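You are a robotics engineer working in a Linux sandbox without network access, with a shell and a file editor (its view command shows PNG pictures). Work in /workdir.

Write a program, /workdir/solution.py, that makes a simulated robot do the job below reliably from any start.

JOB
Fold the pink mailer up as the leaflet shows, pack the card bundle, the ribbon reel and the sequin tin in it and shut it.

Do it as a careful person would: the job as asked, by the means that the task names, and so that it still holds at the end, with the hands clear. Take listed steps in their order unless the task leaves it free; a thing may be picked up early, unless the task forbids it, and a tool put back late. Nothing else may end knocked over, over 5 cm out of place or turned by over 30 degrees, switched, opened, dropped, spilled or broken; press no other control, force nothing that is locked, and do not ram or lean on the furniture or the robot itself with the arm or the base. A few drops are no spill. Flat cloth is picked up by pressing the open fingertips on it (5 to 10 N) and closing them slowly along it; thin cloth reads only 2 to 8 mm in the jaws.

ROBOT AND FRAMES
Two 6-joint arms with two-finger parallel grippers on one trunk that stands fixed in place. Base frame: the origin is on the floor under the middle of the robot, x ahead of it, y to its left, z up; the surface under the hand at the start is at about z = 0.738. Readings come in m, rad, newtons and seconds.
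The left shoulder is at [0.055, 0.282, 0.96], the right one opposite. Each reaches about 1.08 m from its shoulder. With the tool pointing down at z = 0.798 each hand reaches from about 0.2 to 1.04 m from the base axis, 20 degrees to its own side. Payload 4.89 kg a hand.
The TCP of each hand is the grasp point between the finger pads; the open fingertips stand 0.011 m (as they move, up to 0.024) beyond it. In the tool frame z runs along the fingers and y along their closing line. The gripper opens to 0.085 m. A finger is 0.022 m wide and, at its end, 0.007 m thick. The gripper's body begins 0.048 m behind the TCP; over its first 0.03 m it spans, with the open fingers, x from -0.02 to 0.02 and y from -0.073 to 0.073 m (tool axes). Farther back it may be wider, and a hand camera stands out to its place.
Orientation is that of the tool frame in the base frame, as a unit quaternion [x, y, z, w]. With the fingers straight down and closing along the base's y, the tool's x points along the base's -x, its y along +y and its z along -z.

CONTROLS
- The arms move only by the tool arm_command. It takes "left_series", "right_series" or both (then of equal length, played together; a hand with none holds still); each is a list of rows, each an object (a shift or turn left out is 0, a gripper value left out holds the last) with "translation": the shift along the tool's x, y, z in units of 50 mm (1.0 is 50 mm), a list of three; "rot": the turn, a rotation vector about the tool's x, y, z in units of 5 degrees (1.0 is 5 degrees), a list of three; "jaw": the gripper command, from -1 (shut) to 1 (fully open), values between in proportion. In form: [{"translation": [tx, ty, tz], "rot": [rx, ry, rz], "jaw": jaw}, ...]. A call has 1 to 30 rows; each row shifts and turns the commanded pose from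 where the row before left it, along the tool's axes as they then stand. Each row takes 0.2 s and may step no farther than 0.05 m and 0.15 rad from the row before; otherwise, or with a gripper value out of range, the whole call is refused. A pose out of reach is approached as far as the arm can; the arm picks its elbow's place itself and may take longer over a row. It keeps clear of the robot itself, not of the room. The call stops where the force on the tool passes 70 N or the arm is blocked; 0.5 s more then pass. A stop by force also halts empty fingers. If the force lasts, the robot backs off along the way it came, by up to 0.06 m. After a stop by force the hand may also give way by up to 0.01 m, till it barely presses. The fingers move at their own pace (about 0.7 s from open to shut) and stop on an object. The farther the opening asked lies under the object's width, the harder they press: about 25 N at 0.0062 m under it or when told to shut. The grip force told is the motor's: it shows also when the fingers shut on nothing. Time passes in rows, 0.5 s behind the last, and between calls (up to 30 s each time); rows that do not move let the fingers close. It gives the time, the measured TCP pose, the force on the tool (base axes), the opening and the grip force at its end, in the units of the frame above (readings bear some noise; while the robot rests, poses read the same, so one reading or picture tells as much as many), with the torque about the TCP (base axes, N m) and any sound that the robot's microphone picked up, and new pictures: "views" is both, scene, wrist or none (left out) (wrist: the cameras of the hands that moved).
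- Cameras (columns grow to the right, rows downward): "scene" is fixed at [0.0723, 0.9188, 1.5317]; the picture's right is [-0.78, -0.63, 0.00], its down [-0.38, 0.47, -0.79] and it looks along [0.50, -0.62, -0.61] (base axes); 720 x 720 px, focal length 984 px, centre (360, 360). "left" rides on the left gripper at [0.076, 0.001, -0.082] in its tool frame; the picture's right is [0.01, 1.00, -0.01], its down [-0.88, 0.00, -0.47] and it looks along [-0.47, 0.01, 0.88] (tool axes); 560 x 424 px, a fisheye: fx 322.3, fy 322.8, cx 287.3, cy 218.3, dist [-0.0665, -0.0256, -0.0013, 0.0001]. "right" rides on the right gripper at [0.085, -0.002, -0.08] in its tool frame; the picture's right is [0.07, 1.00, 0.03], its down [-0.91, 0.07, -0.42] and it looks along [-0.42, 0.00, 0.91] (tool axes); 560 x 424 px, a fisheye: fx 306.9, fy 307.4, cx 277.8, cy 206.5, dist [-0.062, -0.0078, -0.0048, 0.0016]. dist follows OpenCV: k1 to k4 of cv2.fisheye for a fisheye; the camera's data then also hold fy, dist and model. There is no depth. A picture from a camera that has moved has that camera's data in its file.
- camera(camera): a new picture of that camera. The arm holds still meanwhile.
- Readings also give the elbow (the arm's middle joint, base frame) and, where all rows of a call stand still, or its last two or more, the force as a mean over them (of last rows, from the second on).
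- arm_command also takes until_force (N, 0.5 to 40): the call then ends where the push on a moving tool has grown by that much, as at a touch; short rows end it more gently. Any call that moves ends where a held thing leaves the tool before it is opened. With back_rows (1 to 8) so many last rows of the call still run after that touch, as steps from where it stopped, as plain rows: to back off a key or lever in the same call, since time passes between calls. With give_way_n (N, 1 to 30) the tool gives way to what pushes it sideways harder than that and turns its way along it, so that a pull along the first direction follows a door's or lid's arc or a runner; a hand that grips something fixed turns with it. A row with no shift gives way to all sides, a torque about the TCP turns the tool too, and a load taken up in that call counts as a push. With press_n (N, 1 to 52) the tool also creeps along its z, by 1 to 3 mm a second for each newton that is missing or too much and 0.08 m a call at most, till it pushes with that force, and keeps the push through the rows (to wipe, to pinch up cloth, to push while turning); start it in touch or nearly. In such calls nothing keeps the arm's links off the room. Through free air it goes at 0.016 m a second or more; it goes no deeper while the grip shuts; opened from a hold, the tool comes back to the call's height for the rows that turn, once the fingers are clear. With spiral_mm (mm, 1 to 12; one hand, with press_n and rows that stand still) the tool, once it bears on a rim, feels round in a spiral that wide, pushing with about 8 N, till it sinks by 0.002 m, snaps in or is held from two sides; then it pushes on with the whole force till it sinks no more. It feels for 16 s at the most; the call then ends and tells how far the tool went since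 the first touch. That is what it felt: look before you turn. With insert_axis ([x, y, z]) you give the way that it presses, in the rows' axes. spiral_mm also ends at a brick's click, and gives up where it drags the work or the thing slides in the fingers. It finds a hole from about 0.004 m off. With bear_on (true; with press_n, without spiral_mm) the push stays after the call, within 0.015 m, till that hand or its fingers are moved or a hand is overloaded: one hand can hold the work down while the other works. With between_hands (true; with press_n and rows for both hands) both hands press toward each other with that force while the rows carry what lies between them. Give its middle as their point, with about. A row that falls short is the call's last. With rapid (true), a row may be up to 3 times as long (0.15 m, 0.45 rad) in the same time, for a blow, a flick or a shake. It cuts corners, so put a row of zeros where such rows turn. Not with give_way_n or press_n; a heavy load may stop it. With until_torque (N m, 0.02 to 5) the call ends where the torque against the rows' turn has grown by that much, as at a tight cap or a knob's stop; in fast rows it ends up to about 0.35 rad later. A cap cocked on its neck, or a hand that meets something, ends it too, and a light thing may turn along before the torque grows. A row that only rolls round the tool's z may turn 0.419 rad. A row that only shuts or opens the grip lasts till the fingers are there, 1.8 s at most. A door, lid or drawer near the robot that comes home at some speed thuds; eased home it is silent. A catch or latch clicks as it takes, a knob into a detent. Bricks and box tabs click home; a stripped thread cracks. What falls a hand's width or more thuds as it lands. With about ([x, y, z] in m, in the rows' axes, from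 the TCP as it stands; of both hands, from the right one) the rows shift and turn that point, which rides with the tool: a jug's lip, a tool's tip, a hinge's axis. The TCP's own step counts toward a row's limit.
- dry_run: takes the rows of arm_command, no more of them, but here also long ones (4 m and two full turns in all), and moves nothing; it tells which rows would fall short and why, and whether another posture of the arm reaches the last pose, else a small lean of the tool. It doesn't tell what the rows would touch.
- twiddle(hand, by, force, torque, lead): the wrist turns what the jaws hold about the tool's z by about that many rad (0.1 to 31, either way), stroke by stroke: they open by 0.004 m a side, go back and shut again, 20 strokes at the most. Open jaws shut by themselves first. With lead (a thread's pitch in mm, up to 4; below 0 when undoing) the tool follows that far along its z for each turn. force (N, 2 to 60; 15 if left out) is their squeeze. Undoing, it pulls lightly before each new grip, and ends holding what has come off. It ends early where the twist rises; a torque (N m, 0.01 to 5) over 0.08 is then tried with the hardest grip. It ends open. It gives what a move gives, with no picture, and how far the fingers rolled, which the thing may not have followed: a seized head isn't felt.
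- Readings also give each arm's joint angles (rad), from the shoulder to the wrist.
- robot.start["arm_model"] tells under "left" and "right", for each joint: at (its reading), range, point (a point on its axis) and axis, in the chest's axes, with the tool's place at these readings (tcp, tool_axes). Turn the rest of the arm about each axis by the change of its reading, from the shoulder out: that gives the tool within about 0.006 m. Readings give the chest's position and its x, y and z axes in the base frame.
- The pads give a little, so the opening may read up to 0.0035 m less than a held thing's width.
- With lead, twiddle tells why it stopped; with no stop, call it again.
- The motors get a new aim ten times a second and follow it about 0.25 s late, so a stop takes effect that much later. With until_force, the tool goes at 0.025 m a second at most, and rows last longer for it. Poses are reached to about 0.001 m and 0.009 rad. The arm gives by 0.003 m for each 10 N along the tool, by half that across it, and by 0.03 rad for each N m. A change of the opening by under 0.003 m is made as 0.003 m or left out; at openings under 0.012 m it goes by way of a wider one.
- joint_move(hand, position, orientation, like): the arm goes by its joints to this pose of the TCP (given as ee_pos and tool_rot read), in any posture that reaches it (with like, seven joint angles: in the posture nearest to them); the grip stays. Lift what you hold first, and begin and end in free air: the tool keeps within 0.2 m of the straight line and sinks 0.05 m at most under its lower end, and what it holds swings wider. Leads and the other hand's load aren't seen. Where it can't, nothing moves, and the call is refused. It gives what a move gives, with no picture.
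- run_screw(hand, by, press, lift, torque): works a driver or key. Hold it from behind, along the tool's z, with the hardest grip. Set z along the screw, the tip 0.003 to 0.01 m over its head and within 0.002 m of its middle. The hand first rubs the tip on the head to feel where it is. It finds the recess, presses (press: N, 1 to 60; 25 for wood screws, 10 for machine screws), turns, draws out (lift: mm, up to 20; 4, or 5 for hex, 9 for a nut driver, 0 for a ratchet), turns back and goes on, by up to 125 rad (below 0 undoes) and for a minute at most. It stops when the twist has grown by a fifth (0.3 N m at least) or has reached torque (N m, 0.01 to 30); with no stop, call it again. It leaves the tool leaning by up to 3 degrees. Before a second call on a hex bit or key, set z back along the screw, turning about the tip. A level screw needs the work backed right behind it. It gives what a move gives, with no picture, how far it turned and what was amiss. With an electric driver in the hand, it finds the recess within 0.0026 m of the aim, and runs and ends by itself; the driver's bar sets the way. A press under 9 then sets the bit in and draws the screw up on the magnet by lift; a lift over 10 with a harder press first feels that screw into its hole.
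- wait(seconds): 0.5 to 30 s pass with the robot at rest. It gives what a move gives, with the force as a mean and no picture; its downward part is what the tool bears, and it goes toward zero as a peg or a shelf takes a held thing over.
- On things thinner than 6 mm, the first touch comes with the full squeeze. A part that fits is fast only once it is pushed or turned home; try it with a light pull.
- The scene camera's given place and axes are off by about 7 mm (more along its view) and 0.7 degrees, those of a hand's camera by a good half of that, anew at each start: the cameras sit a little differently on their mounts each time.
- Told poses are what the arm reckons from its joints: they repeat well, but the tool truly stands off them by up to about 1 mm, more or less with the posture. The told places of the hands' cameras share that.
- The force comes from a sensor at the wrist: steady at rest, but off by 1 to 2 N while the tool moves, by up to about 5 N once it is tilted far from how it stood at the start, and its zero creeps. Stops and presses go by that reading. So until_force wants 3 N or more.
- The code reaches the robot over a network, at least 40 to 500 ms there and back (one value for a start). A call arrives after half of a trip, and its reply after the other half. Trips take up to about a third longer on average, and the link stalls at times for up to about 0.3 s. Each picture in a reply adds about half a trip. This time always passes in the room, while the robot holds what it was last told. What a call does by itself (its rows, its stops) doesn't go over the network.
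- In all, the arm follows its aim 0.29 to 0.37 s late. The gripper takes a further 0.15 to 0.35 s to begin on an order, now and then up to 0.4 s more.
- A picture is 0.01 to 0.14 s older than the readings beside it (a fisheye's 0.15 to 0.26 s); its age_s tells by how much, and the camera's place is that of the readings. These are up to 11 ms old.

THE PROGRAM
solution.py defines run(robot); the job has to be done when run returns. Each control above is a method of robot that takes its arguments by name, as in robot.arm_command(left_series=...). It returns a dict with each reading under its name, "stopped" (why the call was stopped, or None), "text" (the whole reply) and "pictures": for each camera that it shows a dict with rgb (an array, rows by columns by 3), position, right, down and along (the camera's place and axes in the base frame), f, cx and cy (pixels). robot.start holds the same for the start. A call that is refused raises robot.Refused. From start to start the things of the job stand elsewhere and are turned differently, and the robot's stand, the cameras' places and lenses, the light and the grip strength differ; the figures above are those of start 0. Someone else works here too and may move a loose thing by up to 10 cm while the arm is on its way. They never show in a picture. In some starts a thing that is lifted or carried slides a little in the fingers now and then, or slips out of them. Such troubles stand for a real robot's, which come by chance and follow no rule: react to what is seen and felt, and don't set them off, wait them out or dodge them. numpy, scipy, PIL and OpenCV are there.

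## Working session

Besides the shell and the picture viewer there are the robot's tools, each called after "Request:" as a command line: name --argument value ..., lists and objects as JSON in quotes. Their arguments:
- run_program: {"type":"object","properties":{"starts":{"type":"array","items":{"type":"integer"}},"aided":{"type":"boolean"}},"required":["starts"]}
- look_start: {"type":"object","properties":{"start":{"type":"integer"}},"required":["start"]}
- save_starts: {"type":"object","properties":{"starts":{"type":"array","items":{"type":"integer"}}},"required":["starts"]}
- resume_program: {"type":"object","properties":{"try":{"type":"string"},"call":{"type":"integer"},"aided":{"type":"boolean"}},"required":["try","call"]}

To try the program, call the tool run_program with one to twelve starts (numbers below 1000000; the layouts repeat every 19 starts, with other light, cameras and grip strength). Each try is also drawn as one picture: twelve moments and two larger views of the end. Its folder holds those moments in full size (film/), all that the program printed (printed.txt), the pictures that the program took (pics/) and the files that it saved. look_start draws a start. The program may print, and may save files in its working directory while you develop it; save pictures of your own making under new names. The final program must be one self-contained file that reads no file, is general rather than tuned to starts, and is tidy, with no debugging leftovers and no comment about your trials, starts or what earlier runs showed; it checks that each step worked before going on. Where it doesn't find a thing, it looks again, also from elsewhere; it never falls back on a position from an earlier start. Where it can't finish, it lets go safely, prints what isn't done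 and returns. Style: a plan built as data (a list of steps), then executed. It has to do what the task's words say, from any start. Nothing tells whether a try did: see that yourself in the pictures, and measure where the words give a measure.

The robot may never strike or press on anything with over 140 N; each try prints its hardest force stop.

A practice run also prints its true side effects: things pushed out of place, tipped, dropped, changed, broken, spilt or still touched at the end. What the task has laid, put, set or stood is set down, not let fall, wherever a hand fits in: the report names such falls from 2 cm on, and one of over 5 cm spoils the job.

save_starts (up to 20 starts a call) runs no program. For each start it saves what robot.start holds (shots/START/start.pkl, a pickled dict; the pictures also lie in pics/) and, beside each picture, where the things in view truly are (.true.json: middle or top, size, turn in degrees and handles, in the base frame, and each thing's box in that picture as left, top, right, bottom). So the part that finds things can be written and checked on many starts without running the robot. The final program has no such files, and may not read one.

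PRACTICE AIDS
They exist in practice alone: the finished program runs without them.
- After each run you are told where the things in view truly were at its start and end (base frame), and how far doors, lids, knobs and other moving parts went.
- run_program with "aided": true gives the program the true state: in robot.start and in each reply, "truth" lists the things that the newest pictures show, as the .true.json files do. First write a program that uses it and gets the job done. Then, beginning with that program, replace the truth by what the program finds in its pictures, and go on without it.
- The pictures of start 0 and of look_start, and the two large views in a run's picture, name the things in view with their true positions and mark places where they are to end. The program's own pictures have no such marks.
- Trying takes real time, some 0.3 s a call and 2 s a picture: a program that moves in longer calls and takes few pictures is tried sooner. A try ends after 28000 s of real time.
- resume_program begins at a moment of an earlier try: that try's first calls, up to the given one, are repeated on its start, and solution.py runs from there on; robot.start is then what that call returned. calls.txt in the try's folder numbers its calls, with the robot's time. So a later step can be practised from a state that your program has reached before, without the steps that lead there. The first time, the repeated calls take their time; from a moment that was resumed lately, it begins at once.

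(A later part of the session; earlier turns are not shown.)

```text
truly, at the start (base frame, m): pink mailer middle [0.68, 0.247, 0.749], turned -62.0 degrees; card bundle middle [0.692, -0.067, 0.762], turned -132.0 degrees; pink mailer inside top [0.684, 0.249, 0.75], turned -62.0 degrees; ribbon reel middle [0.711, -0.169, 0.761], turned -129.0 degrees; sequin tin middle [0.747, -0.246, 0.762], turned 8.0 degrees; gift board middle [0.715, -0.138, 0.75], turned 12.0 degrees; pink mailer left outer wall middle [0.616, 0.368, 0.749], turned to -0.0 degrees (shut 90.0, open 0.0); pink mailer left back ear middle [0.707, 0.401, 0.749], turned to 0.0 degrees (shut 90.0, open 0.0); pink mailer back wall middle [0.766, 0.292, 0.749], turned to -0.0 degrees (shut 90.0, open 0.0); pink mailer left wall top middle [0.597, 0.403, 0.749], turned to 0.0 degrees (shut 90.0, open 0.0); pink mailer left front ear middle [0.537, 0.311, 0.749], turned to -0.0 degrees (shut 90.0, open 0.0); pink mailer front wall middle [0.594, 0.201, 0.749], turned to 0.0 degrees (shut 90.0, open 0.0); pink mailer left inner wall middle [0.578, 0.438, 0.749], turned to 0.0 degrees (shut 90.0, open 0.0); pink mailer left lid wing middle [0.796, 0.44, 0.749], turned to 0.0 degrees (shut 90.0, open 0.0); pink mailer lid middle [0.85, 0.337, 0.749], turned to -0.0 degrees (shut 90.0, open 0.0); pink mailer right back ear middle [0.823, 0.182, 0.749], turned to 0.0 degrees (shut 90.0, open 0.0)
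truly, at the end (base frame, m): pink mailer right wall top middle [0.711, 0.173, 0.822], turned to 93.5 degrees (shut 90.0, open 0.0); pink mailer left wall top middle [0.666, 0.362, 0.822], turned to 93.6 degrees (shut 90.0, open 0.0); pink mailer right lid wing middle [0.709, 0.184, 0.792], turned to 96.4 degrees (shut 90.0, open 0.0); pink mailer right outer wall middle [0.712, 0.17, 0.786], turned to 89.6 degrees (shut 90.0, open 0.0); pink mailer right inner wall middle [0.71, 0.176, 0.786], turned to 86.0 degrees (shut 90.0, open 0.0); pink mailer left lid wing middle [0.67, 0.351, 0.792], turned to 96.3 degrees (shut 90.0, open 0.0); pink mailer left outer wall middle [0.665, 0.365, 0.786], turned to 89.7 degrees (shut 90.0, open 0.0); pink mailer left front ear middle [0.633, 0.354, 0.784], turned to 89.5 degrees (shut 90.0, open 0.0); pink mailer left inner wall middle [0.667, 0.358, 0.786], turned to 85.9 degrees (shut 90.0, open 0.0); pink mailer lid middle [0.689, 0.267, 0.82], turned to 91.2 degrees (shut 90.0, open 0.0); pink mailer front wall middle [0.629, 0.253, 0.785], turned to 89.3 degrees (shut 90.0, open 0.0); pink mailer tuck flap middle [0.632, 0.254, 0.784], turned to 88.4 degrees (shut 90.0, open 0.0); pink mailer back wall middle [0.747, 0.281, 0.786], turned to 91.0 degrees (shut 90.0, open 0.0); gift board middle [0.705, -0.14, 0.75], turned 16.0 degrees
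truly, parts that move: pink mailer left outer wall turns from 90 (shut) to 0 (open) degrees: -0 at the start, -0 to 93.7 on the way, 89.7 at the end; pink mailer left back ear turns from 90 (shut) to 0 (open) degrees: 0 at the start, -1.6 to 153.2 on the way, 89.5 at the end; pink mailer back wall turns from 90 (shut) to 0 (open) degrees: -0 at the start, -0 to 135.6 on the way, 91 at the end; pink mailer left wall top turns from 90 (shut) to 0 (open) degrees: 0 at the start, 0 to 99.6 on the way, 93.6 at the end; pink mailer left front ear turns from 90 (shut) to 0 (open) degrees: -0 at the start, -0 to 149.9 on the way, 89.5 at the end; pink mailer front wall turns from 90 (shut) to 0 (open) degrees: 0 at the start, 0 to 119.7 on the way, 89.3 at the end; pink mailer left inner wall turns from 90 (shut) to 0 (open) degrees: 0 at the start, 0 to 110.5 on the way, 85.9 at the end; pink mailer left lid wing turns from 90 (shut) to 0 (open) degrees: 0 at the start, -0.6 to 163.9 on the way, 96.3 at the end

start 82: the program ran to its end; ended at 744 s after 226 calls; force stops 0; side effects: none; picture: runs/062_start82/film.png
truly, at the start (base frame, m): pink mailer middle [0.759, 0.197, 0.736], turned -49.0 degrees; card bundle middle [0.807, -0.258, 0.75], turned 98.0 degrees; pink mailer inside top [0.762, 0.2, 0.737], turned -49.0 degrees; ribbon reel middle [0.798, -0.156, 0.749], turned 10.0 degrees; sequin tin middle [0.792, -0.072, 0.749], turned 93.0 degrees; gift board middle [0.806, -0.187, 0.738], turned -169.0 degrees; pink mailer left front ear middle [0.604, 0.227, 0.736], turned to -0.0 degrees (shut 90.0, open 0.0); pink mailer left outer wall middle [0.67, 0.301, 0.736], turned to 0.0 degrees (shut 90.0, open 0.0); pink mailer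 left wall top middle [0.643, 0.332, 0.736], turned to 0.0 degrees (shut 90.0, open 0.0); pink mailer left inner wall middle [0.617, 0.362, 0.736], turned to 0.0 degrees (shut 90.0, open 0.0); pink mailer front wall middle [0.684, 0.132, 0.736], turned to 0.0 degrees (shut 90.0, open 0.0); pink mailer left back ear middle [0.753, 0.355, 0.736], turned to 0.0 degrees (shut 90.0, open 0.0); pink mailer back wall middle [0.835, 0.262, 0.736], turned to -0.0 degrees (shut 90.0, open 0.0); pink mailer right front ear middle [0.765, 0.04, 0.736], turned to -0.0 degrees (shut 90.0, open 0.0); succulent middle [1.037, -0.321, 0.785], turned -151.0 degrees; pink mailer right outer wall middle [0.848, 0.094, 0.736], turned to 0.0 degrees (shut 90.0, open 0.0)
truly, at the end (base frame, m): pink mailer right wall top middle [0.753, 0.129, 0.811], turned to 92.7 degrees (shut 90.0, open 0.0); pink mailer left wall top middle [0.727, 0.319, 0.811], turned to 93.0 degrees (shut 90.0, open 0.0); pink mailer right lid wing middle [0.753, 0.141, 0.78], turned to 96.8 degrees (shut 90.0, open 0.0); pink mailer right outer wall middle [0.754, 0.126, 0.774], turned to 89.7 degrees (shut 90.0, open 0.0); pink mailer right inner wall middle [0.753, 0.133, 0.774], turned to 86.7 degrees (shut 90.0, open 0.0); pink mailer left lid wing middle [0.73, 0.308, 0.78], turned to 95.9 degrees (shut 90.0, open 0.0); pink mailer left outer wall middle [0.727, 0.322, 0.774], turned to 89.7 degrees (shut 90.0, open 0.0); pink mailer left inner wall middle [0.728, 0.315, 0.774], turned to 86.5 degrees (shut 90.0, open 0.0); pink mailer lid middle [0.741, 0.224, 0.809], turned to 91.2 degrees (shut 90.0, open 0.0); pink mailer front wall middle [0.678, 0.216, 0.773], turned to 89.4 degrees (shut 90.0, open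 0.0); pink mailer back wall middle [0.801, 0.232, 0.774], turned to 90.9 degrees (shut 90.0, open 0.0); gift board middle [0.806, -0.187, 0.738], turned -169.0 degrees
truly, parts that move: pink mailer left front ear turns from 90 (shut) to 0 (open) degrees: -0 at the start, -0 to 148.2 on the way, 89.6 at the end; pink mailer left outer wall turns from 90 (shut) to 0 (open) degrees: 0 at the start, 0 to 92.9 on the way, 89.7 at the end; pink mailer left wall top turns from 90 (shut) to 0 (open) degrees: 0 at the start, 0 to 99.5 on the way, 93 at the end; pink mailer left inner wall turns from 90 (shut) to 0 (open) degrees: 0 at the start, 0 to 103.9 on the way, 86.5 at the end; pink mailer front wall turns from 90 (shut) to 0 (open) degrees: 0 at the start, 0 to 122 on the way, 89.4 at the end; pink mailer left back ear turns from 90 (shut) to 0 (open) degrees: 0 at the start, -1.3 to 153.5 on the way, 89.6 at the end; pink mailer back wall turns from 90 (shut) to 0 (open) degrees: -0 at the start, -0 to 135.3 on the way, 90.9 at the end; pink mailer right front ear turns from 90 (shut) to 0 (open) degrees: -0 at the start, -0 to 154.8 on the way, 90 at the end

start 83: the program ran to its end; ended at 671 s after 219 calls; force stops 0; side effects: none; picture: runs/062_start83/film.png
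truly, at the start (base frame, m): pink mailer middle [0.572, 0.375, 0.747], turned -79.0 degrees; card bundle middle [0.802, 0.029, 0.759], turned 18.0 degrees; pink mailer inside top [0.576, 0.375, 0.748], turned -79.0 degrees; ribbon reel middle [0.878, 0.078, 0.76], turned 160.0 degrees; sequin tin middle [0.944, 0.097, 0.759], turned 147.0 degrees; pink mailer left wall top middle [0.539, 0.548, 0.747], turned to 0.0 degrees (shut 90.0, open 0.0); pink mailer left inner wall middle [0.532, 0.584, 0.747], turned to 0.0 degrees (shut 90.0, open 0.0); pink mailer left outer wall middle [0.546, 0.511, 0.747], turned to 0.0 degrees (shut 90.0, open 0.0); pink mailer left back ear middle [0.641, 0.519, 0.747], turned to 0.0 degrees (shut 90.0, open 0.0); pink mailer left front ear middle [0.455, 0.484, 0.747], turned to -0.0 degrees (shut 90.0, open 0.0); pink mailer left lid wing middle [0.737, 0.527, 0.747], turned to 0.0 degrees (shut 90.0, open 0.0); pink mailer back wall middle [0.666, 0.392, 0.747], turned to -0.0 degrees (shut 90.0, open 0.0); pink mailer right inner wall middle [0.612, 0.165, 0.747], turned to 0.0 degrees (shut 90.0, open 0.0); pink mailer front wall middle [0.478, 0.357, 0.747], turned to 0.0 degrees (shut 90.0, open 0.0); pink mailer right wall top middle [0.605, 0.201, 0.747], turned to 0.0 degrees (shut 90.0, open 0.0); pink mailer lid middle [0.759, 0.41, 0.747], turned to -0.0 degrees (shut 90.0, open 0.0)
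truly, at the end (base frame, m): pink mailer middle [0.671, 0.301, 0.747], turned -86.0 degrees; pink mailer right wall top middle [0.678, 0.2, 0.815], turned to 92.1 degrees (shut 90.0, open 0.0); pink mailer left wall top middle [0.665, 0.403, 0.815], turned to 92.9 degrees (shut 90.0, open 0.0); pink mailer right lid wing middle [0.679, 0.211, 0.787], turned to 96.7 degrees (shut 90.0, open 0.0); pink mailer right outer wall middle [0.679, 0.196, 0.781], turned to 89.6 degrees (shut 90.0, open 0.0); pink mailer right inner wall middle [0.678, 0.204, 0.781], turned to 87.3 degrees (shut 90.0, open 0.0); pink mailer left lid wing middle [0.667, 0.393, 0.787], turned to 95.3 degrees (shut 90.0, open 0.0); pink mailer left outer wall middle [0.664, 0.406, 0.781], turned to 89.6 degrees (shut 90.0, open 0.0); pink mailer left front ear middle [0.63, 0.401, 0.78], turned to 89.5 degrees (shut 90.0, open 0.0); pink mailer left inner wall middle [0.665, 0.399, 0.781], turned to 86.5 degrees (shut 90.0, open 0.0); pink mailer lid middle [0.672, 0.301, 0.813], turned to 91.2 degrees (shut 90.0, open 0.0); pink mailer front wall middle [0.609, 0.297, 0.781], turned to 89.4 degrees (shut 90.0, open 0.0); pink mailer tuck flap middle [0.612, 0.297, 0.78], turned to 88.4 degrees (shut 90.0, open 0.0); pink mailer back wall middle [0.733, 0.305, 0.781], turned to 91.0 degrees (shut 90.0, open 0.0); gift board middle [0.858, 0.074, 0.748], turned 124.0 degrees; leaflet middle [0.968, 0.516, 0.878], turned -68.0 degrees
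truly, parts that move: pink mailer left wall top turns from 90 (shut) to 0 (open) degrees: 0 at the start, 0 to 99.4 on the way, 92.9 at the end; pink mailer left inner wall turns from 90 (shut) to 0 (open) degrees: 0 at the start, 0 to 108.5 on the way, 86.5 at the end; pink mailer left outer wall turns from 90 (shut) to 0 (open) degrees: 0 at the start, 0 to 93.7 on the way, 89.6 at the end; pink mailer left back ear turns from 90 (shut) to 0 (open) degrees: 0 at the start, -1.2 to 154.5 on the way, 89.5 at the end; pink mailer left front ear turns from 90 (shut) to 0 (open) degrees: -0 at the start, -0 to 151.4 on the way, 89.5 at the end; pink mailer left lid wing turns from 90 (shut) to 0 (open) degrees: 0 at the start, -0.8 to 161.8 on the way, 95.3 at the end; pink mailer back wall turns from 90 (shut) to 0 (open) degrees: -0 at the start, -0 to 135.1 on the way, 91 at the end; pink mailer right inner wall turns from 90 (shut) to 0 (open) degrees: 0 at the start, 0 to 105.8 on the way, 87.3 at the end

start 84: the program ran to its end; ended at 792 s after 233 calls; force stops 0; side effects: none; picture: runs/062_start84/film.png
truly, at the start (base frame, m): pink mailer middle [0.469, 0.07, 0.74], turned -79.0 degrees; card bundle middle [0.516, -0.324, 0.753], turned -117.0 degrees; pink mailer inside top [0.473, 0.071, 0.742], turned -79.0 degrees; ribbon reel middle [0.424, -0.329, 0.754], turned 4.0 degrees; sequin tin middle [0.338, -0.295, 0.754], turned -88.0 degrees; pink mailer lid middle [0.653, 0.105, 0.74], turned to -0.0 degrees (shut 90.0, open 0.0); pink mailer back wall middle [0.562, 0.087, 0.74], turned to -0.0 degrees (shut 90.0, open 0.0); pink mailer left lid wing middle [0.632, 0.216, 0.74], turned to 0.0 degrees (shut 90.0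, open 0.0); pink mailer left back ear middle [0.538, 0.205, 0.74], turned to 0.0 degrees (shut 90.0, open 0.0); succulent middle [0.654, -0.473, 0.787], turned 73.0 degrees; pink mailer tuck flap middle [0.74, 0.121, 0.74], turned to -0.0 degrees (shut 90.0, open 0.0); pink mailer right lid wing middle [0.674, -0.007, 0.74], turned to 0.0 degrees (shut 90.0, open 0.0); pink mailer right back ear middle [0.583, -0.031, 0.74], turned to 0.0 degrees (shut 90.0, open 0.0); pink mailer left outer wall middle [0.444, 0.201, 0.74], turned to -0.0 degrees (shut 90.0, open 0.0); pink mailer left wall top middle [0.437, 0.24, 0.74], turned to 0.0 degrees (shut 90.0, open 0.0); gift board middle [0.449, -0.323, 0.742], turned -95.0 degrees
truly, at the end (base frame, m): pink mailer right wall top middle [0.531, -0.018, 0.813], turned to 93.4 degrees (shut 90.0, open 0.0); pink mailer left wall top middle [0.489, 0.165, 0.813], turned to 93.1 degrees (shut 90.0, open 0.0); pink mailer right lid wing middle [0.53, -0.007, 0.783], turned to 96.6 degrees (shut 90.0, open 0.0); pink mailer right outer wall middle [0.532, -0.021, 0.777], turned to 89.6 degrees (shut 90.0, open 0.0); pink mailer right inner wall middle [0.53, -0.014, 0.777], turned to 86.0 degrees (shut 90.0, open 0.0); pink mailer left lid wing middle [0.492, 0.154, 0.784], turned to 96.8 degrees (shut 90.0, open 0.0); pink mailer left outer wall middle [0.488, 0.168, 0.777], turned to 89.6 degrees (shut 90.0, open 0.0); pink mailer left inner wall middle [0.49, 0.161, 0.777], turned to 86.3 degrees (shut 90.0, open 0.0); pink mailer lid middle [0.51, 0.074, 0.811], turned to 91.3 degrees (shut 90.0, open 0.0); pink mailer front wall middle [0.453, 0.06, 0.776], turned to 89.3 degrees (shut 90.0, open 0.0); pink mailer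 tuck flap middle [0.456, 0.061, 0.775], turned to 88.4 degrees (shut 90.0, open 0.0); pink mailer back wall middle [0.566, 0.087, 0.777], turned to 91.0 degrees (shut 90.0, open 0.0); gift board middle [0.449, -0.323, 0.742], turned -95.0 degrees; mug middle [0.806, -0.366, 0.788], turned -77.0 degrees
truly, parts that move: pink mailer lid turns from 90 (shut) to 0 (open) degrees: -0 at the start, -7.3 to 91.3 on the way, 91.3 at the end; pink mailer back wall turns from 90 (shut) to 0 (open) degrees: -0 at the start, -0 to 135 on the way, 91 at the end; pink mailer left lid wing turns from 90 (shut) to 0 (open) degrees: 0 at the start, -0.9 to 164.1 on the way, 96.8 at the end; pink mailer left back ear turns from 90 (shut) to 0 (open) degrees: 0 at the start, -1 to 152.9 on the way, 89.5 at the end; pink mailer tuck flap turns from 90 (shut) to 0 (open) degrees: -0 at the start, -0 to 113.2 on the way, 88.4 at the end; pink mailer right lid wing turns from 90 (shut) to 0 (open) degrees: 0 at the start, -0.4 to 163.7 on the way, 96.6 at the end; pink mailer right back ear turns from 90 (shut) to 0 (open) degrees: 0 at the start, -1 to 155.4 on the way, 89.5 at the end; pink mailer left outer wall turns from 90 (shut) to 0 (open) degrees: -0 at the start, -0 to 93 on the way, 89.6 at the end

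start 86: the program ran to its end; ended at 835 s after 258 calls; force stops 0; side effects: none; picture: runs/062_start86/film.png
truly, at the start (base frame, m): pink mailer middle [0.436, 0.124, 0.751], turned -139.0 degrees; card bundle middle [0.562, -0.266, 0.764], turned -124.0 degrees; pink mailer inside top [0.439, 0.121, 0.753], turned -139.0 degrees; ribbon reel middle [0.472, -0.284, 0.763], turned -80.0 degrees; sequin tin middle [0.416, -0.243, 0.764], turned 75.0 degrees; mug middle [0.527, -0.47, 0.8], turned -4.0 degrees; gift board middle [0.496, -0.262, 0.753], turned -94.0 degrees; pink mailer left back ear middle [0.586, 0.139, 0.751], turned to 0.0 degrees (shut 90.0, open 0.0); pink mailer left lid wing middle [0.637, 0.065, 0.751], turned to 0.0 degrees (shut 90.0, open 0.0); pink mailer left outer wall middle [0.537, 0.211, 0.751], turned to -0.0 degrees (shut 90.0, open 0.0); pink mailer left wall top middle [0.563, 0.234, 0.751], turned to 0.0 degrees (shut 90.0, open 0.0); pink mailer back wall middle [0.495, 0.057, 0.751], turned to -0.0 degrees (shut 90.0, open 0.0); pink mailer lid middle [0.552, -0.009, 0.751], turned to -0.0 degrees (shut 90.0, open 0.0); pink mailer left inner wall middle [0.59, 0.257, 0.751], turned to 0.0 degrees (shut 90.0, open 0.0); leaflet middle [0.9, 0.041, 0.882], turned -98.0 degrees; pink mailer tuck flap middle [0.606, -0.072, 0.751], turned to -0.0 degrees (shut 90.0, open 0.0)
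truly, at the end (base frame, m): pink mailer right wall top middle [0.564, 0.117, 0.815], turned to 91.6 degrees (shut 90.0, open 0.0); pink mailer left wall top middle [0.571, 0.313, 0.815], turned to 93.7 degrees (shut 90.0, open 0.0); pink mailer right lid wing middle [0.566, 0.128, 0.789], turned to 96.2 degrees (shut 90.0, open 0.0); pink mailer right outer wall middle [0.564, 0.114, 0.783], turned to 89.6 degrees (shut 90.0, open 0.0); pink mailer right inner wall middle [0.564, 0.121, 0.784], turned to 87.8 degrees (shut 90.0, open 0.0); pink mailer left lid wing middle [0.572, 0.302, 0.79], turned to 96.9 degrees (shut 90.0, open 0.0); pink mailer left outer wall middle [0.571, 0.316, 0.783], turned to 89.6 degrees (shut 90.0, open 0.0); pink mailer left inner wall middle [0.571, 0.309, 0.783], turned to 85.7 degrees (shut 90.0, open 0.0); pink mailer lid middle [0.568, 0.215, 0.813], turned to 91.4 degrees (shut 90.0, open 0.0); pink mailer front wall middle [0.51, 0.217, 0.783], turned to 89.4 degrees (shut 90.0, open 0.0); pink mailer tuck flap middle [0.513, 0.217, 0.782], turned to 88.2 degrees (shut 90.0, open 0.0); pink mailer back wall middle [0.624, 0.213, 0.783], turned to 91.0 degrees (shut 90.0, open 0.0); purple t-shirt middle [0.783, 0.565, 0.782], its own corners (two of the hem, then the upper outer ends) [[0.862, 0.559, 0.751], [0.789, 0.561, 0.751], [0.748, 0.67, 0.751], [0.826, 0.482, 0.751]], the middle of its top edge [0.703, 0.599, 0.755], 20% lying open; leaflet middle [0.9, 0.041, 0.882], turned -98.0 degrees; gift board middle [0.496, -0.262, 0.753], turned -94.0 degrees
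truly, parts that move: pink mailer left back ear turns from 90 (shut) to 0 (open) degrees: 0 at the start, -0.9 to 156.4 on the way, 89.9 at the end; pink mailer left lid wing turns from 90 (shut) to 0 (open) degrees: 0 at the start, -0.4 to 164.2 on the way, 96.9 at the end; pink mailer left outer wall turns from 90 (shut) to 0 (open) degrees: -0 at the start, -0 to 93.8 on the way, 89.6 at the end; pink mailer left wall top turns from 90 (shut) to 0 (open) degrees: 0 at the start, 0 to 99.3 on the way, 93.7 at the end; pink mailer back wall turns from 90 (shut) to 0 (open) degrees: -0 at the start, -0 to 134.9 on the way, 91 at the end; pink mailer lid turns from 90 (shut) to 0 (open) degrees: -0 at the start, -5.5 to 91.4 on the way, 91.4 at the end; pink mailer left inner wall turns from 90 (shut) to 0 (open) degrees: 0 at the start, 0 to 108.5 on the way, 85.7 at the end; pink mailer tuck flap turns from 90 (shut) to 0 (open) degrees: -0 at the start, -0.3 to 114.3 on the way, 88.2 at the end
Could not raise the front wall: the front panel stands at only -0 degrees
Could not raise the front wall: the front panel stands at only 0 degrees

start 87: the program ran to its end; ended at 668 s after 222 calls; force stops 0; side effects: none; picture: runs/062_start87/film.png
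truly, at the start (base frame, m): pink mailer middle [0.531, 0.099, 0.748], turned -157.0 degrees; card bundle middle [0.615, -0.301, 0.761], turned 137.0 degrees; pink mailer inside top [0.533, 0.095, 0.75], turned -157.0 degrees; ribbon reel middle [0.518, -0.309, 0.762], turned 140.0 degrees; sequin tin middle [0.455, -0.292, 0.761], turned -78.0 degrees; spray bottle middle [0.774, -0.518, 0.882], turned 46.0 degrees; succulent middle [0.612, -0.534, 0.797], turned 69.0 degrees; pink mailer left outer wall middle [0.661, 0.153, 0.748], turned to 0.0 degrees (shut 90.0, open 0.0); pink mailer left wall top middle [0.697, 0.168, 0.748], turned to 0.0 degrees (shut 90.0, open 0.0); pink mailer left inner wall middle [0.732, 0.183, 0.748], turned to 0.0 degrees (shut 90.0, open 0.0); pink mailer left front ear middle [0.613, 0.241, 0.748], turned to -0.0 degrees (shut 90.0, open 0.0); gift board middle [0.539, -0.309, 0.75], turned -85.0 degrees; pink mailer left back ear middle [0.689, 0.058, 0.748], turned to 0.0 degrees (shut 90.0, open 0.0); pink mailer front wall middle [0.493, 0.192, 0.748], turned to 0.0 degrees (shut 90.0, open 0.0); pink mailer back wall middle [0.57, 0.006, 0.748], turned to -0.0 degrees (shut 90.0, open 0.0); pink mailer left lid wing middle [0.719, -0.038, 0.748], turned to 0.0 degrees (shut 90.0, open 0.0)
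truly, at the end (base frame, m): pink mailer right wall top middle [0.555, 0.067, 0.819], turned to 92.9 degrees (shut 90.0, open 0.0); pink mailer left wall top middle [0.563, 0.27, 0.819], turned to 94.6 degrees (shut 90.0, open 0.0); pink mailer right lid wing middle [0.557, 0.078, 0.791], turned to 95.3 degrees (shut 90.0, open 0.0); pink mailer right outer wall middle [0.555, 0.064, 0.784], turned to 89.6 degrees (shut 90.0, open 0.0); pink mailer right inner wall middle [0.555, 0.071, 0.784], turned to 86.5 degrees (shut 90.0, open 0.0); pink mailer left lid wing middle [0.563, 0.258, 0.791], turned to 97.5 degrees (shut 90.0, open 0.0); pink mailer left outer wall middle [0.563, 0.273, 0.784], turned to 89.6 degrees (shut 90.0, open 0.0); pink mailer left inner wall middle [0.563, 0.266, 0.784], turned to 84.8 degrees (shut 90.0, open 0.0); pink mailer lid middle [0.559, 0.169, 0.817], turned to 91.0 degrees (shut 90.0, open 0.0); pink mailer front wall middle [0.494, 0.171, 0.784], turned to 89.3 degrees (shut 90.0, open 0.0); pink mailer back wall middle [0.623, 0.166, 0.784], turned to 91.0 degrees (shut 90.0, open 0.0); gift board middle [0.539, -0.309, 0.75], turned -85.0 degrees; purple t-shirt middle [0.809, 0.581, 0.779], its own corners (two of the hem, then the upper outer ends) [[0.888, 0.582, 0.748], [0.816, 0.577, 0.748], [0.765, 0.682, 0.748], [0.86, 0.501, 0.748]], the middle of its top edge [0.727, 0.608, 0.752], 20% lying open
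truly, parts that move: pink mailer left outer wall turns from 90 (shut) to 0 (open) degrees: 0 at the start, 0 to 93.5 on the way, 89.6 at the end; pink mailer left wall top turns from 90 (shut) to 0 (open) degrees: 0 at the start, 0 to 99.3 on the way, 94.6 at the end; pink mailer left inner wall turns from 90 (shut) to 0 (open) degrees: 0 at the start, 0 to 97.2 on the way, 84.8 at the end; pink mailer left front ear turns from 90 (shut) to 0 (open) degrees: -0 at the start, -0 to 150.6 on the way, 89.6 at the end; pink mailer left back ear turns from 90 (shut) to 0 (open) degrees: 0 at the start, -2 to 155.5 on the way, 89.6 at the end; pink mailer front wall turns from 90 (shut) to 0 (open) degrees: 0 at the start, 0 to 133.8 on the way, 89.3 at the end; pink mailer back wall turns from 90 (shut) to 0 (open) degrees: -0 at the start, -0 to 135.8 on the way, 91 at the end; pink mailer left lid wing turns from 90 (shut) to 0 (open) degrees: 0 at the start, -0.5 to 165.9 on the way, 97.5 at the end

start 88: the program ran to its end; ended at 702 s after 217 calls; force stops 0; side effects: none; picture: runs/062_start88/film.png
truly, at the start (base frame, m): pink mailer middle [0.573, 0.204, 0.737], turned -77.0 degrees; card bundle middle [0.732, -0.002, 0.75], turned 84.0 degrees; pink mailer inside top [0.577, 0.205, 0.739], turned -77.0 degrees; ribbon reel middle [0.771, -0.108, 0.75], turned 51.0 degrees; sequin tin middle [0.8, -0.171, 0.751], turned 123.0 degrees; pink mailer left outer wall middle [0.542, 0.339, 0.737], turned to -0.0 degrees (shut 90.0, open 0.0); pink mailer left back ear middle [0.634, 0.35, 0.737], turned to 0.0 degrees (shut 90.0, open 0.0); pink mailer left wall top middle [0.533, 0.375, 0.737], turned to 0.0 degrees (shut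 90.0, open 0.0); pink mailer left front ear middle [0.454, 0.308, 0.737], turned to -0.0 degrees (shut 90.0, open 0.0); pink mailer back wall middle [0.664, 0.225, 0.737], turned to -0.0 degrees (shut 90.0, open 0.0); pink mailer left inner wall middle [0.525, 0.411, 0.737], turned to 0.0 degrees (shut 90.0, open 0.0); pink mailer front wall middle [0.482, 0.183, 0.737], turned to 0.0 degrees (shut 90.0, open 0.0); pink mailer left lid wing middle [0.727, 0.362, 0.737], turned to 0.0 degrees (shut 90.0, open 0.0); pink mailer right inner wall middle [0.621, -0.003, 0.737], turned to 0.0 degrees (shut 90.0, open 0.0); pink mailer lid middle [0.754, 0.246, 0.737], turned to -0.0 degrees (shut 90.0, open 0.0); pink mailer right wall top middle [0.613, 0.032, 0.737], turned to 0.0 degrees (shut 90.0, open 0.0)
truly, at the end (base frame, m): pink mailer right wall top middle [0.587, 0.106, 0.805], turned to 92.0 degrees (shut 90.0, open 0.0); pink mailer left wall top middle [0.561, 0.308, 0.805], turned to 93.5 degrees (shut 90.0, open 0.0); pink mailer right lid wing middle [0.586, 0.117, 0.778], turned to 97.4 degrees (shut 90.0, open 0.0); pink mailer right outer wall middle [0.587, 0.103, 0.771], turned to 89.6 degrees (shut 90.0, open 0.0); pink mailer right inner wall middle [0.586, 0.11, 0.771], turned to 87.3 degrees (shut 90.0, open 0.0); pink mailer left lid wing middle [0.564, 0.298, 0.778], turned to 95.8 degrees (shut 90.0, open 0.0); pink mailer left outer wall middle [0.561, 0.312, 0.771], turned to 89.6 degrees (shut 90.0, open 0.0); pink mailer left inner wall middle [0.562, 0.305, 0.771], turned to 85.8 degrees (shut 90.0, open 0.0); pink mailer lid middle [0.574, 0.207, 0.803], turned to 91.2 degrees (shut 90.0, open 0.0); pink mailer front wall middle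 [0.514, 0.2, 0.771], turned to 89.2 degrees (shut 90.0, open 0.0); pink mailer tuck flap middle [0.517, 0.2, 0.77], turned to 88.5 degrees (shut 90.0, open 0.0); pink mailer back wall middle [0.633, 0.214, 0.771], turned to 91.1 degrees (shut 90.0, open 0.0); gift board middle [0.761, -0.077, 0.739], turned 14.0 degrees
truly, parts that move: pink mailer left outer wall turns from 90 (shut) to 0 (open) degrees: -0 at the start, -0 to 93.8 on the way, 89.6 at the end; pink mailer left back ear turns from 90 (shut) to 0 (open) degrees: 0 at the start, -2.5 to 154.7 on the way, 89.5 at the end; pink mailer left wall top turns from 90 (shut) to 0 (open) degrees: 0 at the start, 0 to 99.5 on the way, 93.5 at the end; pink mailer left front ear turns from 90 (shut) to 0 (open) degrees: -0 at the start, -0 to 151.7 on the way, 89.5 at the end; pink mailer back wall turns from 90 (shut) to 0 (open) degrees: -0 at the start, -0 to 136.2 on the way, 91.1 at the end; pink mailer left inner wall turns from 90 (shut) to 0 (open) degrees: 0 at the start, 0 to 106 on the way, 85.8 at the end; pink mailer front wall turns from 90 (shut) to 0 (open) degrees: 0 at the start, 0 to 129.8 on the way, 89.2 at the end; pink mailer left lid wing turns from 90 (shut) to 0 (open) degrees: 0 at the start, -0.6 to 162.4 on the way, 95.8 at the end

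start 90: the program ran to its end; ended at 841 s after 260 calls; force stops 0; side effects: none; picture: runs/062_start90/film.png
truly, at the start (base frame, m): pink mailer middle [0.395, 0.271, 0.75], turned -69.0 degrees; card bundle middle [0.564, -0.06, 0.763], turned -156.0 degrees; pink mailer inside top [0.399, 0.273, 0.751], turned -69.0 degrees; ribbon reel middle [0.655, -0.066, 0.763], turned 161.0 degrees; sequin tin middle [0.733, -0.036, 0.763], turned 161.0 degrees; pink mailer tuck flap middle [0.659, 0.373, 0.75], turned to -0.0 degrees (shut 90.0, open 0.0); pink mailer lid middle [0.574, 0.34, 0.75], turned to -0.0 degrees (shut 90.0, open 0.0); gift board middle [0.64, -0.045, 0.751], turned 107.0 degrees; leaflet middle [0.907, 0.34, 0.881], turned -82.0 degrees; pink mailer left lid wing middle [0.535, 0.441, 0.75], turned to 0.0 degrees (shut 90.0, open 0.0); succulent middle [0.6, -0.299, 0.8], turned -47.0 degrees; pink mailer right lid wing middle [0.613, 0.239, 0.75], turned to 0.0 degrees (shut 90.0, open 0.0); spray bottle middle [0.836, -0.217, 0.883], turned 107.0 degrees; pink mailer back wall middle [0.486, 0.306, 0.75], turned to -0.0 degrees (shut 90.0, open 0.0); pink mailer left back ear middle [0.442, 0.416, 0.75], turned to 0.0 degrees (shut 90.0, open 0.0); pink mailer right inner wall middle [0.468, 0.083, 0.75], turned to 0.0 degrees (shut 90.0, open 0.0)
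truly, at the end (base frame, m): pink mailer right wall top middle [0.576, 0.264, 0.817], turned to 92.7 degrees (shut 90.0, open 0.0); pink mailer left wall top middle [0.572, 0.447, 0.817], turned to 93.0 degrees (shut 90.0, open 0.0); pink mailer right lid wing middle [0.577, 0.275, 0.79], turned to 95.1 degrees (shut 90.0, open 0.0); pink mailer right outer wall middle [0.576, 0.261, 0.784], turned to 89.6 degrees (shut 90.0, open 0.0); pink mailer right inner wall middle [0.576, 0.268, 0.784], turned to 86.7 degrees (shut 90.0, open 0.0); pink mailer left lid wing middle [0.574, 0.435, 0.79], turned to 98.3 degrees (shut 90.0, open 0.0); pink mailer left outer wall middle [0.572, 0.45, 0.784], turned to 89.6 degrees (shut 90.0, open 0.0); pink mailer left inner wall middle [0.573, 0.443, 0.784], turned to 86.4 degrees (shut 90.0, open 0.0); pink mailer lid middle [0.575, 0.356, 0.815], turned to 91.2 degrees (shut 90.0, open 0.0); pink mailer front wall middle [0.511, 0.354, 0.783], turned to 89.4 degrees (shut 90.0, open 0.0); pink mailer back wall middle [0.636, 0.357, 0.784], turned to 90.9 degrees (shut 90.0, open 0.0); purple t-shirt middle [0.605, 0.774, 0.775], its own corners (two of the hem, then the upper outer ends) [[0.677, 0.806, 0.75], [0.609, 0.78, 0.75], [0.524, 0.861, 0.749], [0.674, 0.721, 0.749]], the middle of its top edge [0.511, 0.784, 0.753], 20% lying open; gift board middle [0.64, -0.045, 0.751], turned 107.0 degrees; leaflet middle [0.907, 0.34, 0.881], turned -82.0 degrees
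truly, parts that move: pink mailer tuck flap turns from 90 (shut) to 0 (open) degrees: -0 at the start, -0 to 114.4 on the way, 88.4 at the end; pink mailer lid turns from 90 (shut) to 0 (open) degrees: -0 at the start, -6.8 to 91.2 on the way, 91.2 at the end; pink mailer left lid wing turns from 90 (shut) to 0 (open) degrees: 0 at the start, -0.9 to 166.4 on the way, 98.3 at the end; pink mailer right lid wing turns from 90 (shut) to 0 (open) degrees: 0 at the start, 0 to 161.2 on the way, 95.1 at the end; pink mailer back wall turns from 90 (shut) to 0 (open) degrees: -0 at the start, -0 to 134.4 on the way, 90.9 at the end; pink mailer left back ear turns from 90 (shut) to 0 (open) degrees: 0 at the start, -0.4 to 156 on the way, 89.8 at the end; pink mailer right inner wall turns from 90 (shut) to 0 (open) degrees: 0 at the start, 0 to 104.7 on the way, 86.7 at the end; pink mailer left wall top turns from 90 (shut) to 0 (open) degrees: 0 at the start, 0 to 99.4 on the way, 93 at the end
Could not pack the card bundle: the fingers did not get down beside the card bundle

start 93: the program ran to its end; ended at 766 s after 250 calls; force stops 0; side effects: none; picture: runs/062_start93/film.png
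truly, at the start (base frame, m): pink mailer middle [0.65, 0.255, 0.746], turned -105.0 degrees; card bundle middle [0.633, -0.109, 0.758], turned -4.0 degrees; pink mailer inside top [0.655, 0.254, 0.747], turned -105.0 degrees; ribbon reel middle [0.704, -0.177, 0.758], turned -29.0 degrees; sequin tin middle [0.728, -0.243, 0.759], turned -137.0 degrees; pink mailer front wall middle [0.555, 0.281, 0.746], turned to 0.0 degrees (shut 90.0, open 0.0); pink mailer back wall middle [0.746, 0.229, 0.746], turned to -0.0 degrees (shut 90.0, open 0.0); pink mailer left outer wall middle [0.687, 0.391, 0.746], turned to 0.0 degrees (shut 90.0, open 0.0); pink mailer left front ear middle [0.59, 0.407, 0.746], turned to -0.0 degrees (shut 90.0, open 0.0); pink mailer right outer wall middle [0.614, 0.119, 0.746], turned to 0.0 degrees (shut 90.0, open 0.0); pink mailer left back ear middle [0.779, 0.356, 0.746], turned to 0.0 degrees (shut 90.0, open 0.0); pink mailer right front ear middle [0.522, 0.154, 0.746], turned to -0.0 degrees (shut 90.0, open 0.0); pink mailer left wall top middle [0.697, 0.428, 0.746], turned to 0.0 degrees (shut 90.0, open 0.0); pink mailer right back ear middle [0.711, 0.103, 0.746], turned to 0.0 degrees (shut 90.0, open 0.0); pink mailer right wall top middle [0.604, 0.082, 0.746], turned to 0.0 degrees (shut 90.0, open 0.0); pink mailer left inner wall middle [0.707, 0.465, 0.746], turned to 0.0 degrees (shut 90.0, open 0.0)
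truly, at the end (base frame, m): pink mailer middle [0.641, 0.261, 0.746], turned -91.0 degrees; pink mailer right wall top middle [0.639, 0.158, 0.816], turned to 91.9 degrees (shut 90.0, open 0.0); pink mailer left wall top middle [0.643, 0.363, 0.816], turned to 92.9 degrees (shut 90.0, open 0.0); pink mailer right lid wing middle [0.64, 0.169, 0.787], turned to 95.7 degrees (shut 90.0, open 0.0); pink mailer right outer wall middle [0.639, 0.155, 0.781], turned to 89.6 degrees (shut 90.0, open 0.0); pink mailer right inner wall middle [0.639, 0.162, 0.781], turned to 87.5 degrees (shut 90.0, open 0.0); pink mailer left lid wing middle [0.644, 0.352, 0.788], turned to 96.7 degrees (shut 90.0, open 0.0); pink mailer left outer wall middle [0.643, 0.367, 0.781], turned to 89.6 degrees (shut 90.0, open 0.0); pink mailer left front ear middle [0.607, 0.364, 0.78], turned to 89.6 degrees (shut 90.0, open 0.0); pink mailer left inner wall middle [0.643, 0.36, 0.781], turned to 86.5 degrees (shut 90.0, open 0.0); pink mailer lid middle [0.641, 0.261, 0.814], turned to 91.0 degrees (shut 90.0, open 0.0); pink mailer front wall middle [0.576, 0.262, 0.781], turned to 89.3 degrees (shut 90.0, open 0.0); pink mailer tuck flap middle [0.579, 0.262, 0.78], turned to 88.6 degrees (shut 90.0, open 0.0); pink mailer back wall middle [0.704, 0.259, 0.781], turned to 91.1 degrees (shut 90.0, open 0.0); gift board middle [0.686, -0.174, 0.747], turned 39.0 degrees; purple t-shirt middle [0.762, 0.765, 0.776], its own corners (two of the hem, then the upper outer ends) [[0.837, 0.79, 0.746], [0.77, 0.763, 0.746], [0.69, 0.848, 0.745], [0.834, 0.705, 0.745]], the middle of its top edge [0.675, 0.766, 0.749], 20% lying open
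truly, parts that move: pink mailer front wall turns from 90 (shut) to 0 (open) degrees: 0 at the start, 0 to 134 on the way, 89.3 at the end; pink mailer back wall turns from 90 (shut) to 0 (open) degrees: -0 at the start, -0 to 135.5 on the way, 91.1 at the end; pink mailer left outer wall turns from 90 (shut) to 0 (open) degrees: 0 at the start, 0 to 93.5 on the way, 89.6 at the end; pink mailer left front ear turns from 90 (shut) to 0 (open) degrees: -0 at the start, -0 to 150.3 on the way, 89.6 at the end; pink mailer right outer wall turns from 90 (shut) to 0 (open) degrees: 0 at the start, 0 to 93.8 on the way, 89.6 at the end; pink mailer left back ear turns from 90 (shut) to 0 (open) degrees: 0 at the start, -1.5 to 156.3 on the way, 89.6 at the end; pink mailer right front ear turns from 90 (shut) to 0 (open) degrees: -0 at the start, -0 to 155.7 on the way, 89.9 at the end; pink mailer left wall top turns from 90 (shut) to 0 (open) degrees: 0 at the start, 0 to 99.4 on the way, 92.9 at the end
Could not pack the ribbon reel: stopped in row 13 (right hand): the held thing left the tool; the commanded pose is now the measured one
Could not pack the sequin tin: stopped in row 14 (right hand): the held thing left the tool; the commanded pose is now the measured one
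```

```bash
cd /workdir; cp -r src /workdir/dev/src_run62; dev/r; dev/q '062_*' | cut -c1-260; grep -h -A4 "== raise_front_wall" runs/062_start86/log.txt | head -0; for s in 76 86; do dev/l $s | awk '/== raise_front_wall/{f=1} /== fold_ears/{f=0} f' | grep -E "==|prise|raise_front_:[45]" | cut -c1-130; done
```

```text
# 062_start76 (L0)  DONE t=640 real=930 call=221 lid=91 tuck=89 |box(1,-1,2) y-1 t0 card[5, -35, 12]t0 ribb[39, 49, 12]t0 sequ[-11, 35, 13]t0
FAILED raise_front_wall() call=37 the front panel stands at only 0 degrees
# 062_start79 (L3)  DONE t=642 real=950 call=222 lid=91 tuck=88 |box(0,-1,1) y1 t0 card[5, -40, 10]t0 ribb[36, 42, 11]t0 sequ[-12, 34, 11]t0
# 062_start80 (L4)  DONE t=694 real=1022 call=227 lid=91 tuck=88 |box(0,0,1) y0 t0 card[4, -38, 11]t0 ribb[34, 39, 11]t0 sequ[-17, 36, 11]t0
# 062_start81 (L5)  DONE t=711 real=1051 call=229 lid=91 tuck=88 |box(0,1,2) y-0 t0 card[6, -37, 12]t0 ribb[29, 44, 11]t0 sequ[-20, 33, 12]t0
# 062_start82 (L6)  DONE t=743 real=1076 call=226 lid=91 tuck=88 |box(1,-0,0) y0 t0 card[5, -40, 10]t0 ribb[34, 46, 10]t0 sequ[-12, 34, 10]t0
# 062_start83 (L7)  DONE t=670 real=980 call=219 lid=91 tuck=88 |box(-1,-1,1) y0 t0 card[5, -36, 10]t0 ribb[34, 47, 12]t0 sequ[-14, 35, 11]t0
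# 062_start84 (L8)  DONE t=791 real=1137 call=233 lid=91 tuck=88 |box(1,1,1) y-0 t0 card[7, -34, 11]t0 ribb[29, 42, 12]t0 sequ[-22, 35, 12]t0
# 062_start86 (L10)  DONE t=834 real=1206 call=258 lid=91 tuck=88 |box(1,1,1) y-0 t0 card[8, -35, 11]t0 ribb[29, 49, 11]t0 sequ[-20, 36, 11]t0
FAILED raise_front_wall() call=51 the front panel stands at only -0 degrees
FAILED raise_front_wall() call=64 the front panel stands at only 0 degrees
# 062_start87 (L11)  DONE t=667 real=992 call=222 lid=91 tuck=89 Li=85 Lw=98 |box(-1,1,1) y0 t0 card[4, -37, 11]t0 ribb[34, 49, 12]t0 sequ[-12, 37, 11]t0
# 062_start88 (L12)  DONE t=701 real=1017 call=217 lid=91 tuck=88 |box(1,-1,1) y-0 t0 card[8, -37, 11]t0 ribb[31, 49, 11]t0 sequ[-19, 37, 12]t0
# 062_start90 (L14)  DONE t=841 real=1440 call=260 lid=91 tuck=88 Lw=98 |box(-0,1,1) y-0 t0 card[5, -37, 10]t0 ribb[33, 41, 11]t0 sequ[-16, 35, 11]t0
FAILED pack('card bundle',) call=179 the fingers did not get down beside the card bundle
# 062_start93 (L17)  DONE t=766 real=1091 call=250 lid=91 tuck=89 |box(-0,1,1) y0 t0 card[5, -36, 11]t0 ribb[36, 48, 10]t0 sequ[-11, 35, 11]t0
FAILED pack('ribbon reel',) call=170 stopped in row 13 (right hand): the held thing left the tool; the commanded pose is now the measured
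FAILED pack('sequin tin',) call=195 stopped in row 14 (right hand): the held thing left the tool; the commanded pose is now the measured
# 062_start76 L0:  F=77 B=66 bx0 | o62 B=72| o54 F=82 B=80| o46 F=88 B=89| o38 F=92 B=92| o30 | o30 | o29 | o29 F=89 B=90| o28 |

# 062_start79 L3:  F=76 B=65 bx0 | o65 B=70| o58 F=80 B=81| o49 F=86 B=90| o40 F=90 B=91| o30| o30 F=92| o30 | o30 F=89| o29 B=89|

# 062_start80 L4:  F=77 B=64 bx0 | o63 | o54 B=75| o45 F=84 B=84| o38 F=90 B=89| o30| o30 F=92 B=92| o29 | o28 F=88 B=89| o28 |

# 062_start81 L5:  F=70 B=60 bx0 | o84 F=74 B=67| o73 F=84 B=82| o58 F=88 B=89| o45 F=90| o30| o32 B=91| o30 | o30 F=88 B=88| o30 |

# 062_start82 L6:  F=72 B=59 bx0 | o86 B=63| o69 F=85 B=82| o57 F=89 B=90| o44| o27| o29 F=91| o30 | o29 F=88 B=88| o28 F=86|

# 062_start83 L7:  F=77 B=63 bx-0 | o69 B=67| o59 F=80 B=80| o49 F=87 B=88| o40 F=90 B=90| o29 | o30 F=92 B=92| o29 F=91| o30 F=88 B=89| o29 |

# 062_start84 L8:  F=66 B=61 bx0 | o85 B=64| o73 F=80 B=81| o59 F=87 B=88| o44 F=89| o29| o30 F=91 B=90| o29 F=89| o30 F=87 B=87| o30 |

# 062_start86 L10:  F=75 B=64 bx1 | o58 F=78 B=74| o66 F=80 B=79| o48 F=88 B=87| o38 F=91| o28| o29 B=89| o28| o28 F=88 B=85| o28 F=85 B=82|

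# 062_start87 L11:  F=77 B=63 bx-1 | o74 B=69| o64 F=84 B=81| o54 F=89 B=90| o42 B=92| o31 F=92| o32 | o31 | o30 F=89 B=90| o30 F=88 B=88|

# 062_start88 L12:  F=77 B=64 bx0 | o67 B=70| o57 F=84 B=83| o48 F=88 B=89| o38 F=91| o29| o29 B=91| o28| o28 F=88 B=88| o28 |

# 062_start90 L14:  F=77 B=63 bx0 | o70 B=68| o60 F=79 B=80| o48 F=85 B=89| o38 F=89 B=91| o28| o29 F=91 B=92| o28| o19 F=86 B=88| o28 B=87|

# 062_start93 L17:  F=77 B=62 bx-1 | o74 B=67| o61 F=82 B=82| o52 F=87 B=90| o41 F=90| o29 | o30 B=92| o29 | o27 F=88 B=89| o26 |

== raise_front_wall t=88 call=24 B=76 lid=-2 Lbe=-1 Lw=1 Rbe=-1 |box(0,-1,2) y0 t0 
27 raise_front_:5 l F(-11,-2,38) e(-0,0,-5); 
28 raise_front_:5 l F(-3,-0,38) e(4,1,0); 
31 prise_up:13 r e(0,0,4);  touch
32 prise_up:14 r F(-9,-0,3) e(9,0,1); 
33 prise_up:16 r e(12,0,0); 
== raise_front_wall t=129 call=37 B=72 lid=-1 Lbe=-1 Lw=1 Rbe=-1 |box(0,-1,2) y-0 t0 
40 raise_front_:5 l F(-11,-1,38) e(0,0,-5); 
41 raise_front_:5 l F(-1,-3,40) e(4,1,-0); 
44 prise_up:13 r e(-0,-0,3);  touch
45 prise_up:14 r F(-11,-1,5) e(9,1,1); 
46 prise_up:16 r F(-5,1,0) e(10,1,-1); F=72
== raise_front_wall t=152 call=38 B=69 |box(-0,1,1) y0 t0 
41 raise_front_:5 l F(-7,-2,35) e(-0,0,-6); 
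42 raise_front_:5 l F(3,-2,39) e(3,1,0); 
45 prise_up:13 r e(-1,0,3);  touch
46 prise_up:14 r F(-10,-2,3) e(9,0,1); 
47 prise_up:16 r e(13,-0,-0); 
== raise_front_wall t=194 call=51 B=69 |box(-0,1,1) y0 t0 
54 raise_front_:5 l F(-6,-2,35) e(-0,0,-6); 
55 raise_front_:5 l F(2,-3,39) e(3,0,0); 
58 prise_up:13 r e(0,-1,4);  touch
59 prise_up:14 r F(-10,-2,3) e(7,1,1); 
60 prise_up:16 [l F(2,1,38)] r e(12,0,-1); |box(2,1,1) y1 t0
== raise_front_wall t=237 call=64 B=69 |box(0,1,1) y-0 t0 
67 raise_front_:5 l F(-7,-2,36) e(-0,0,-6); 
68 raise_front_:5 l F(3,1,39) e(3,1,0); 
71 prise_up:13 r e(1,-1,3);  touch
72 prise_up:14 r F(-10,-2,3) e(7,1,1); 
73 prise_up:16 r F(-4,1,0) e(9,1,0); F=73
```

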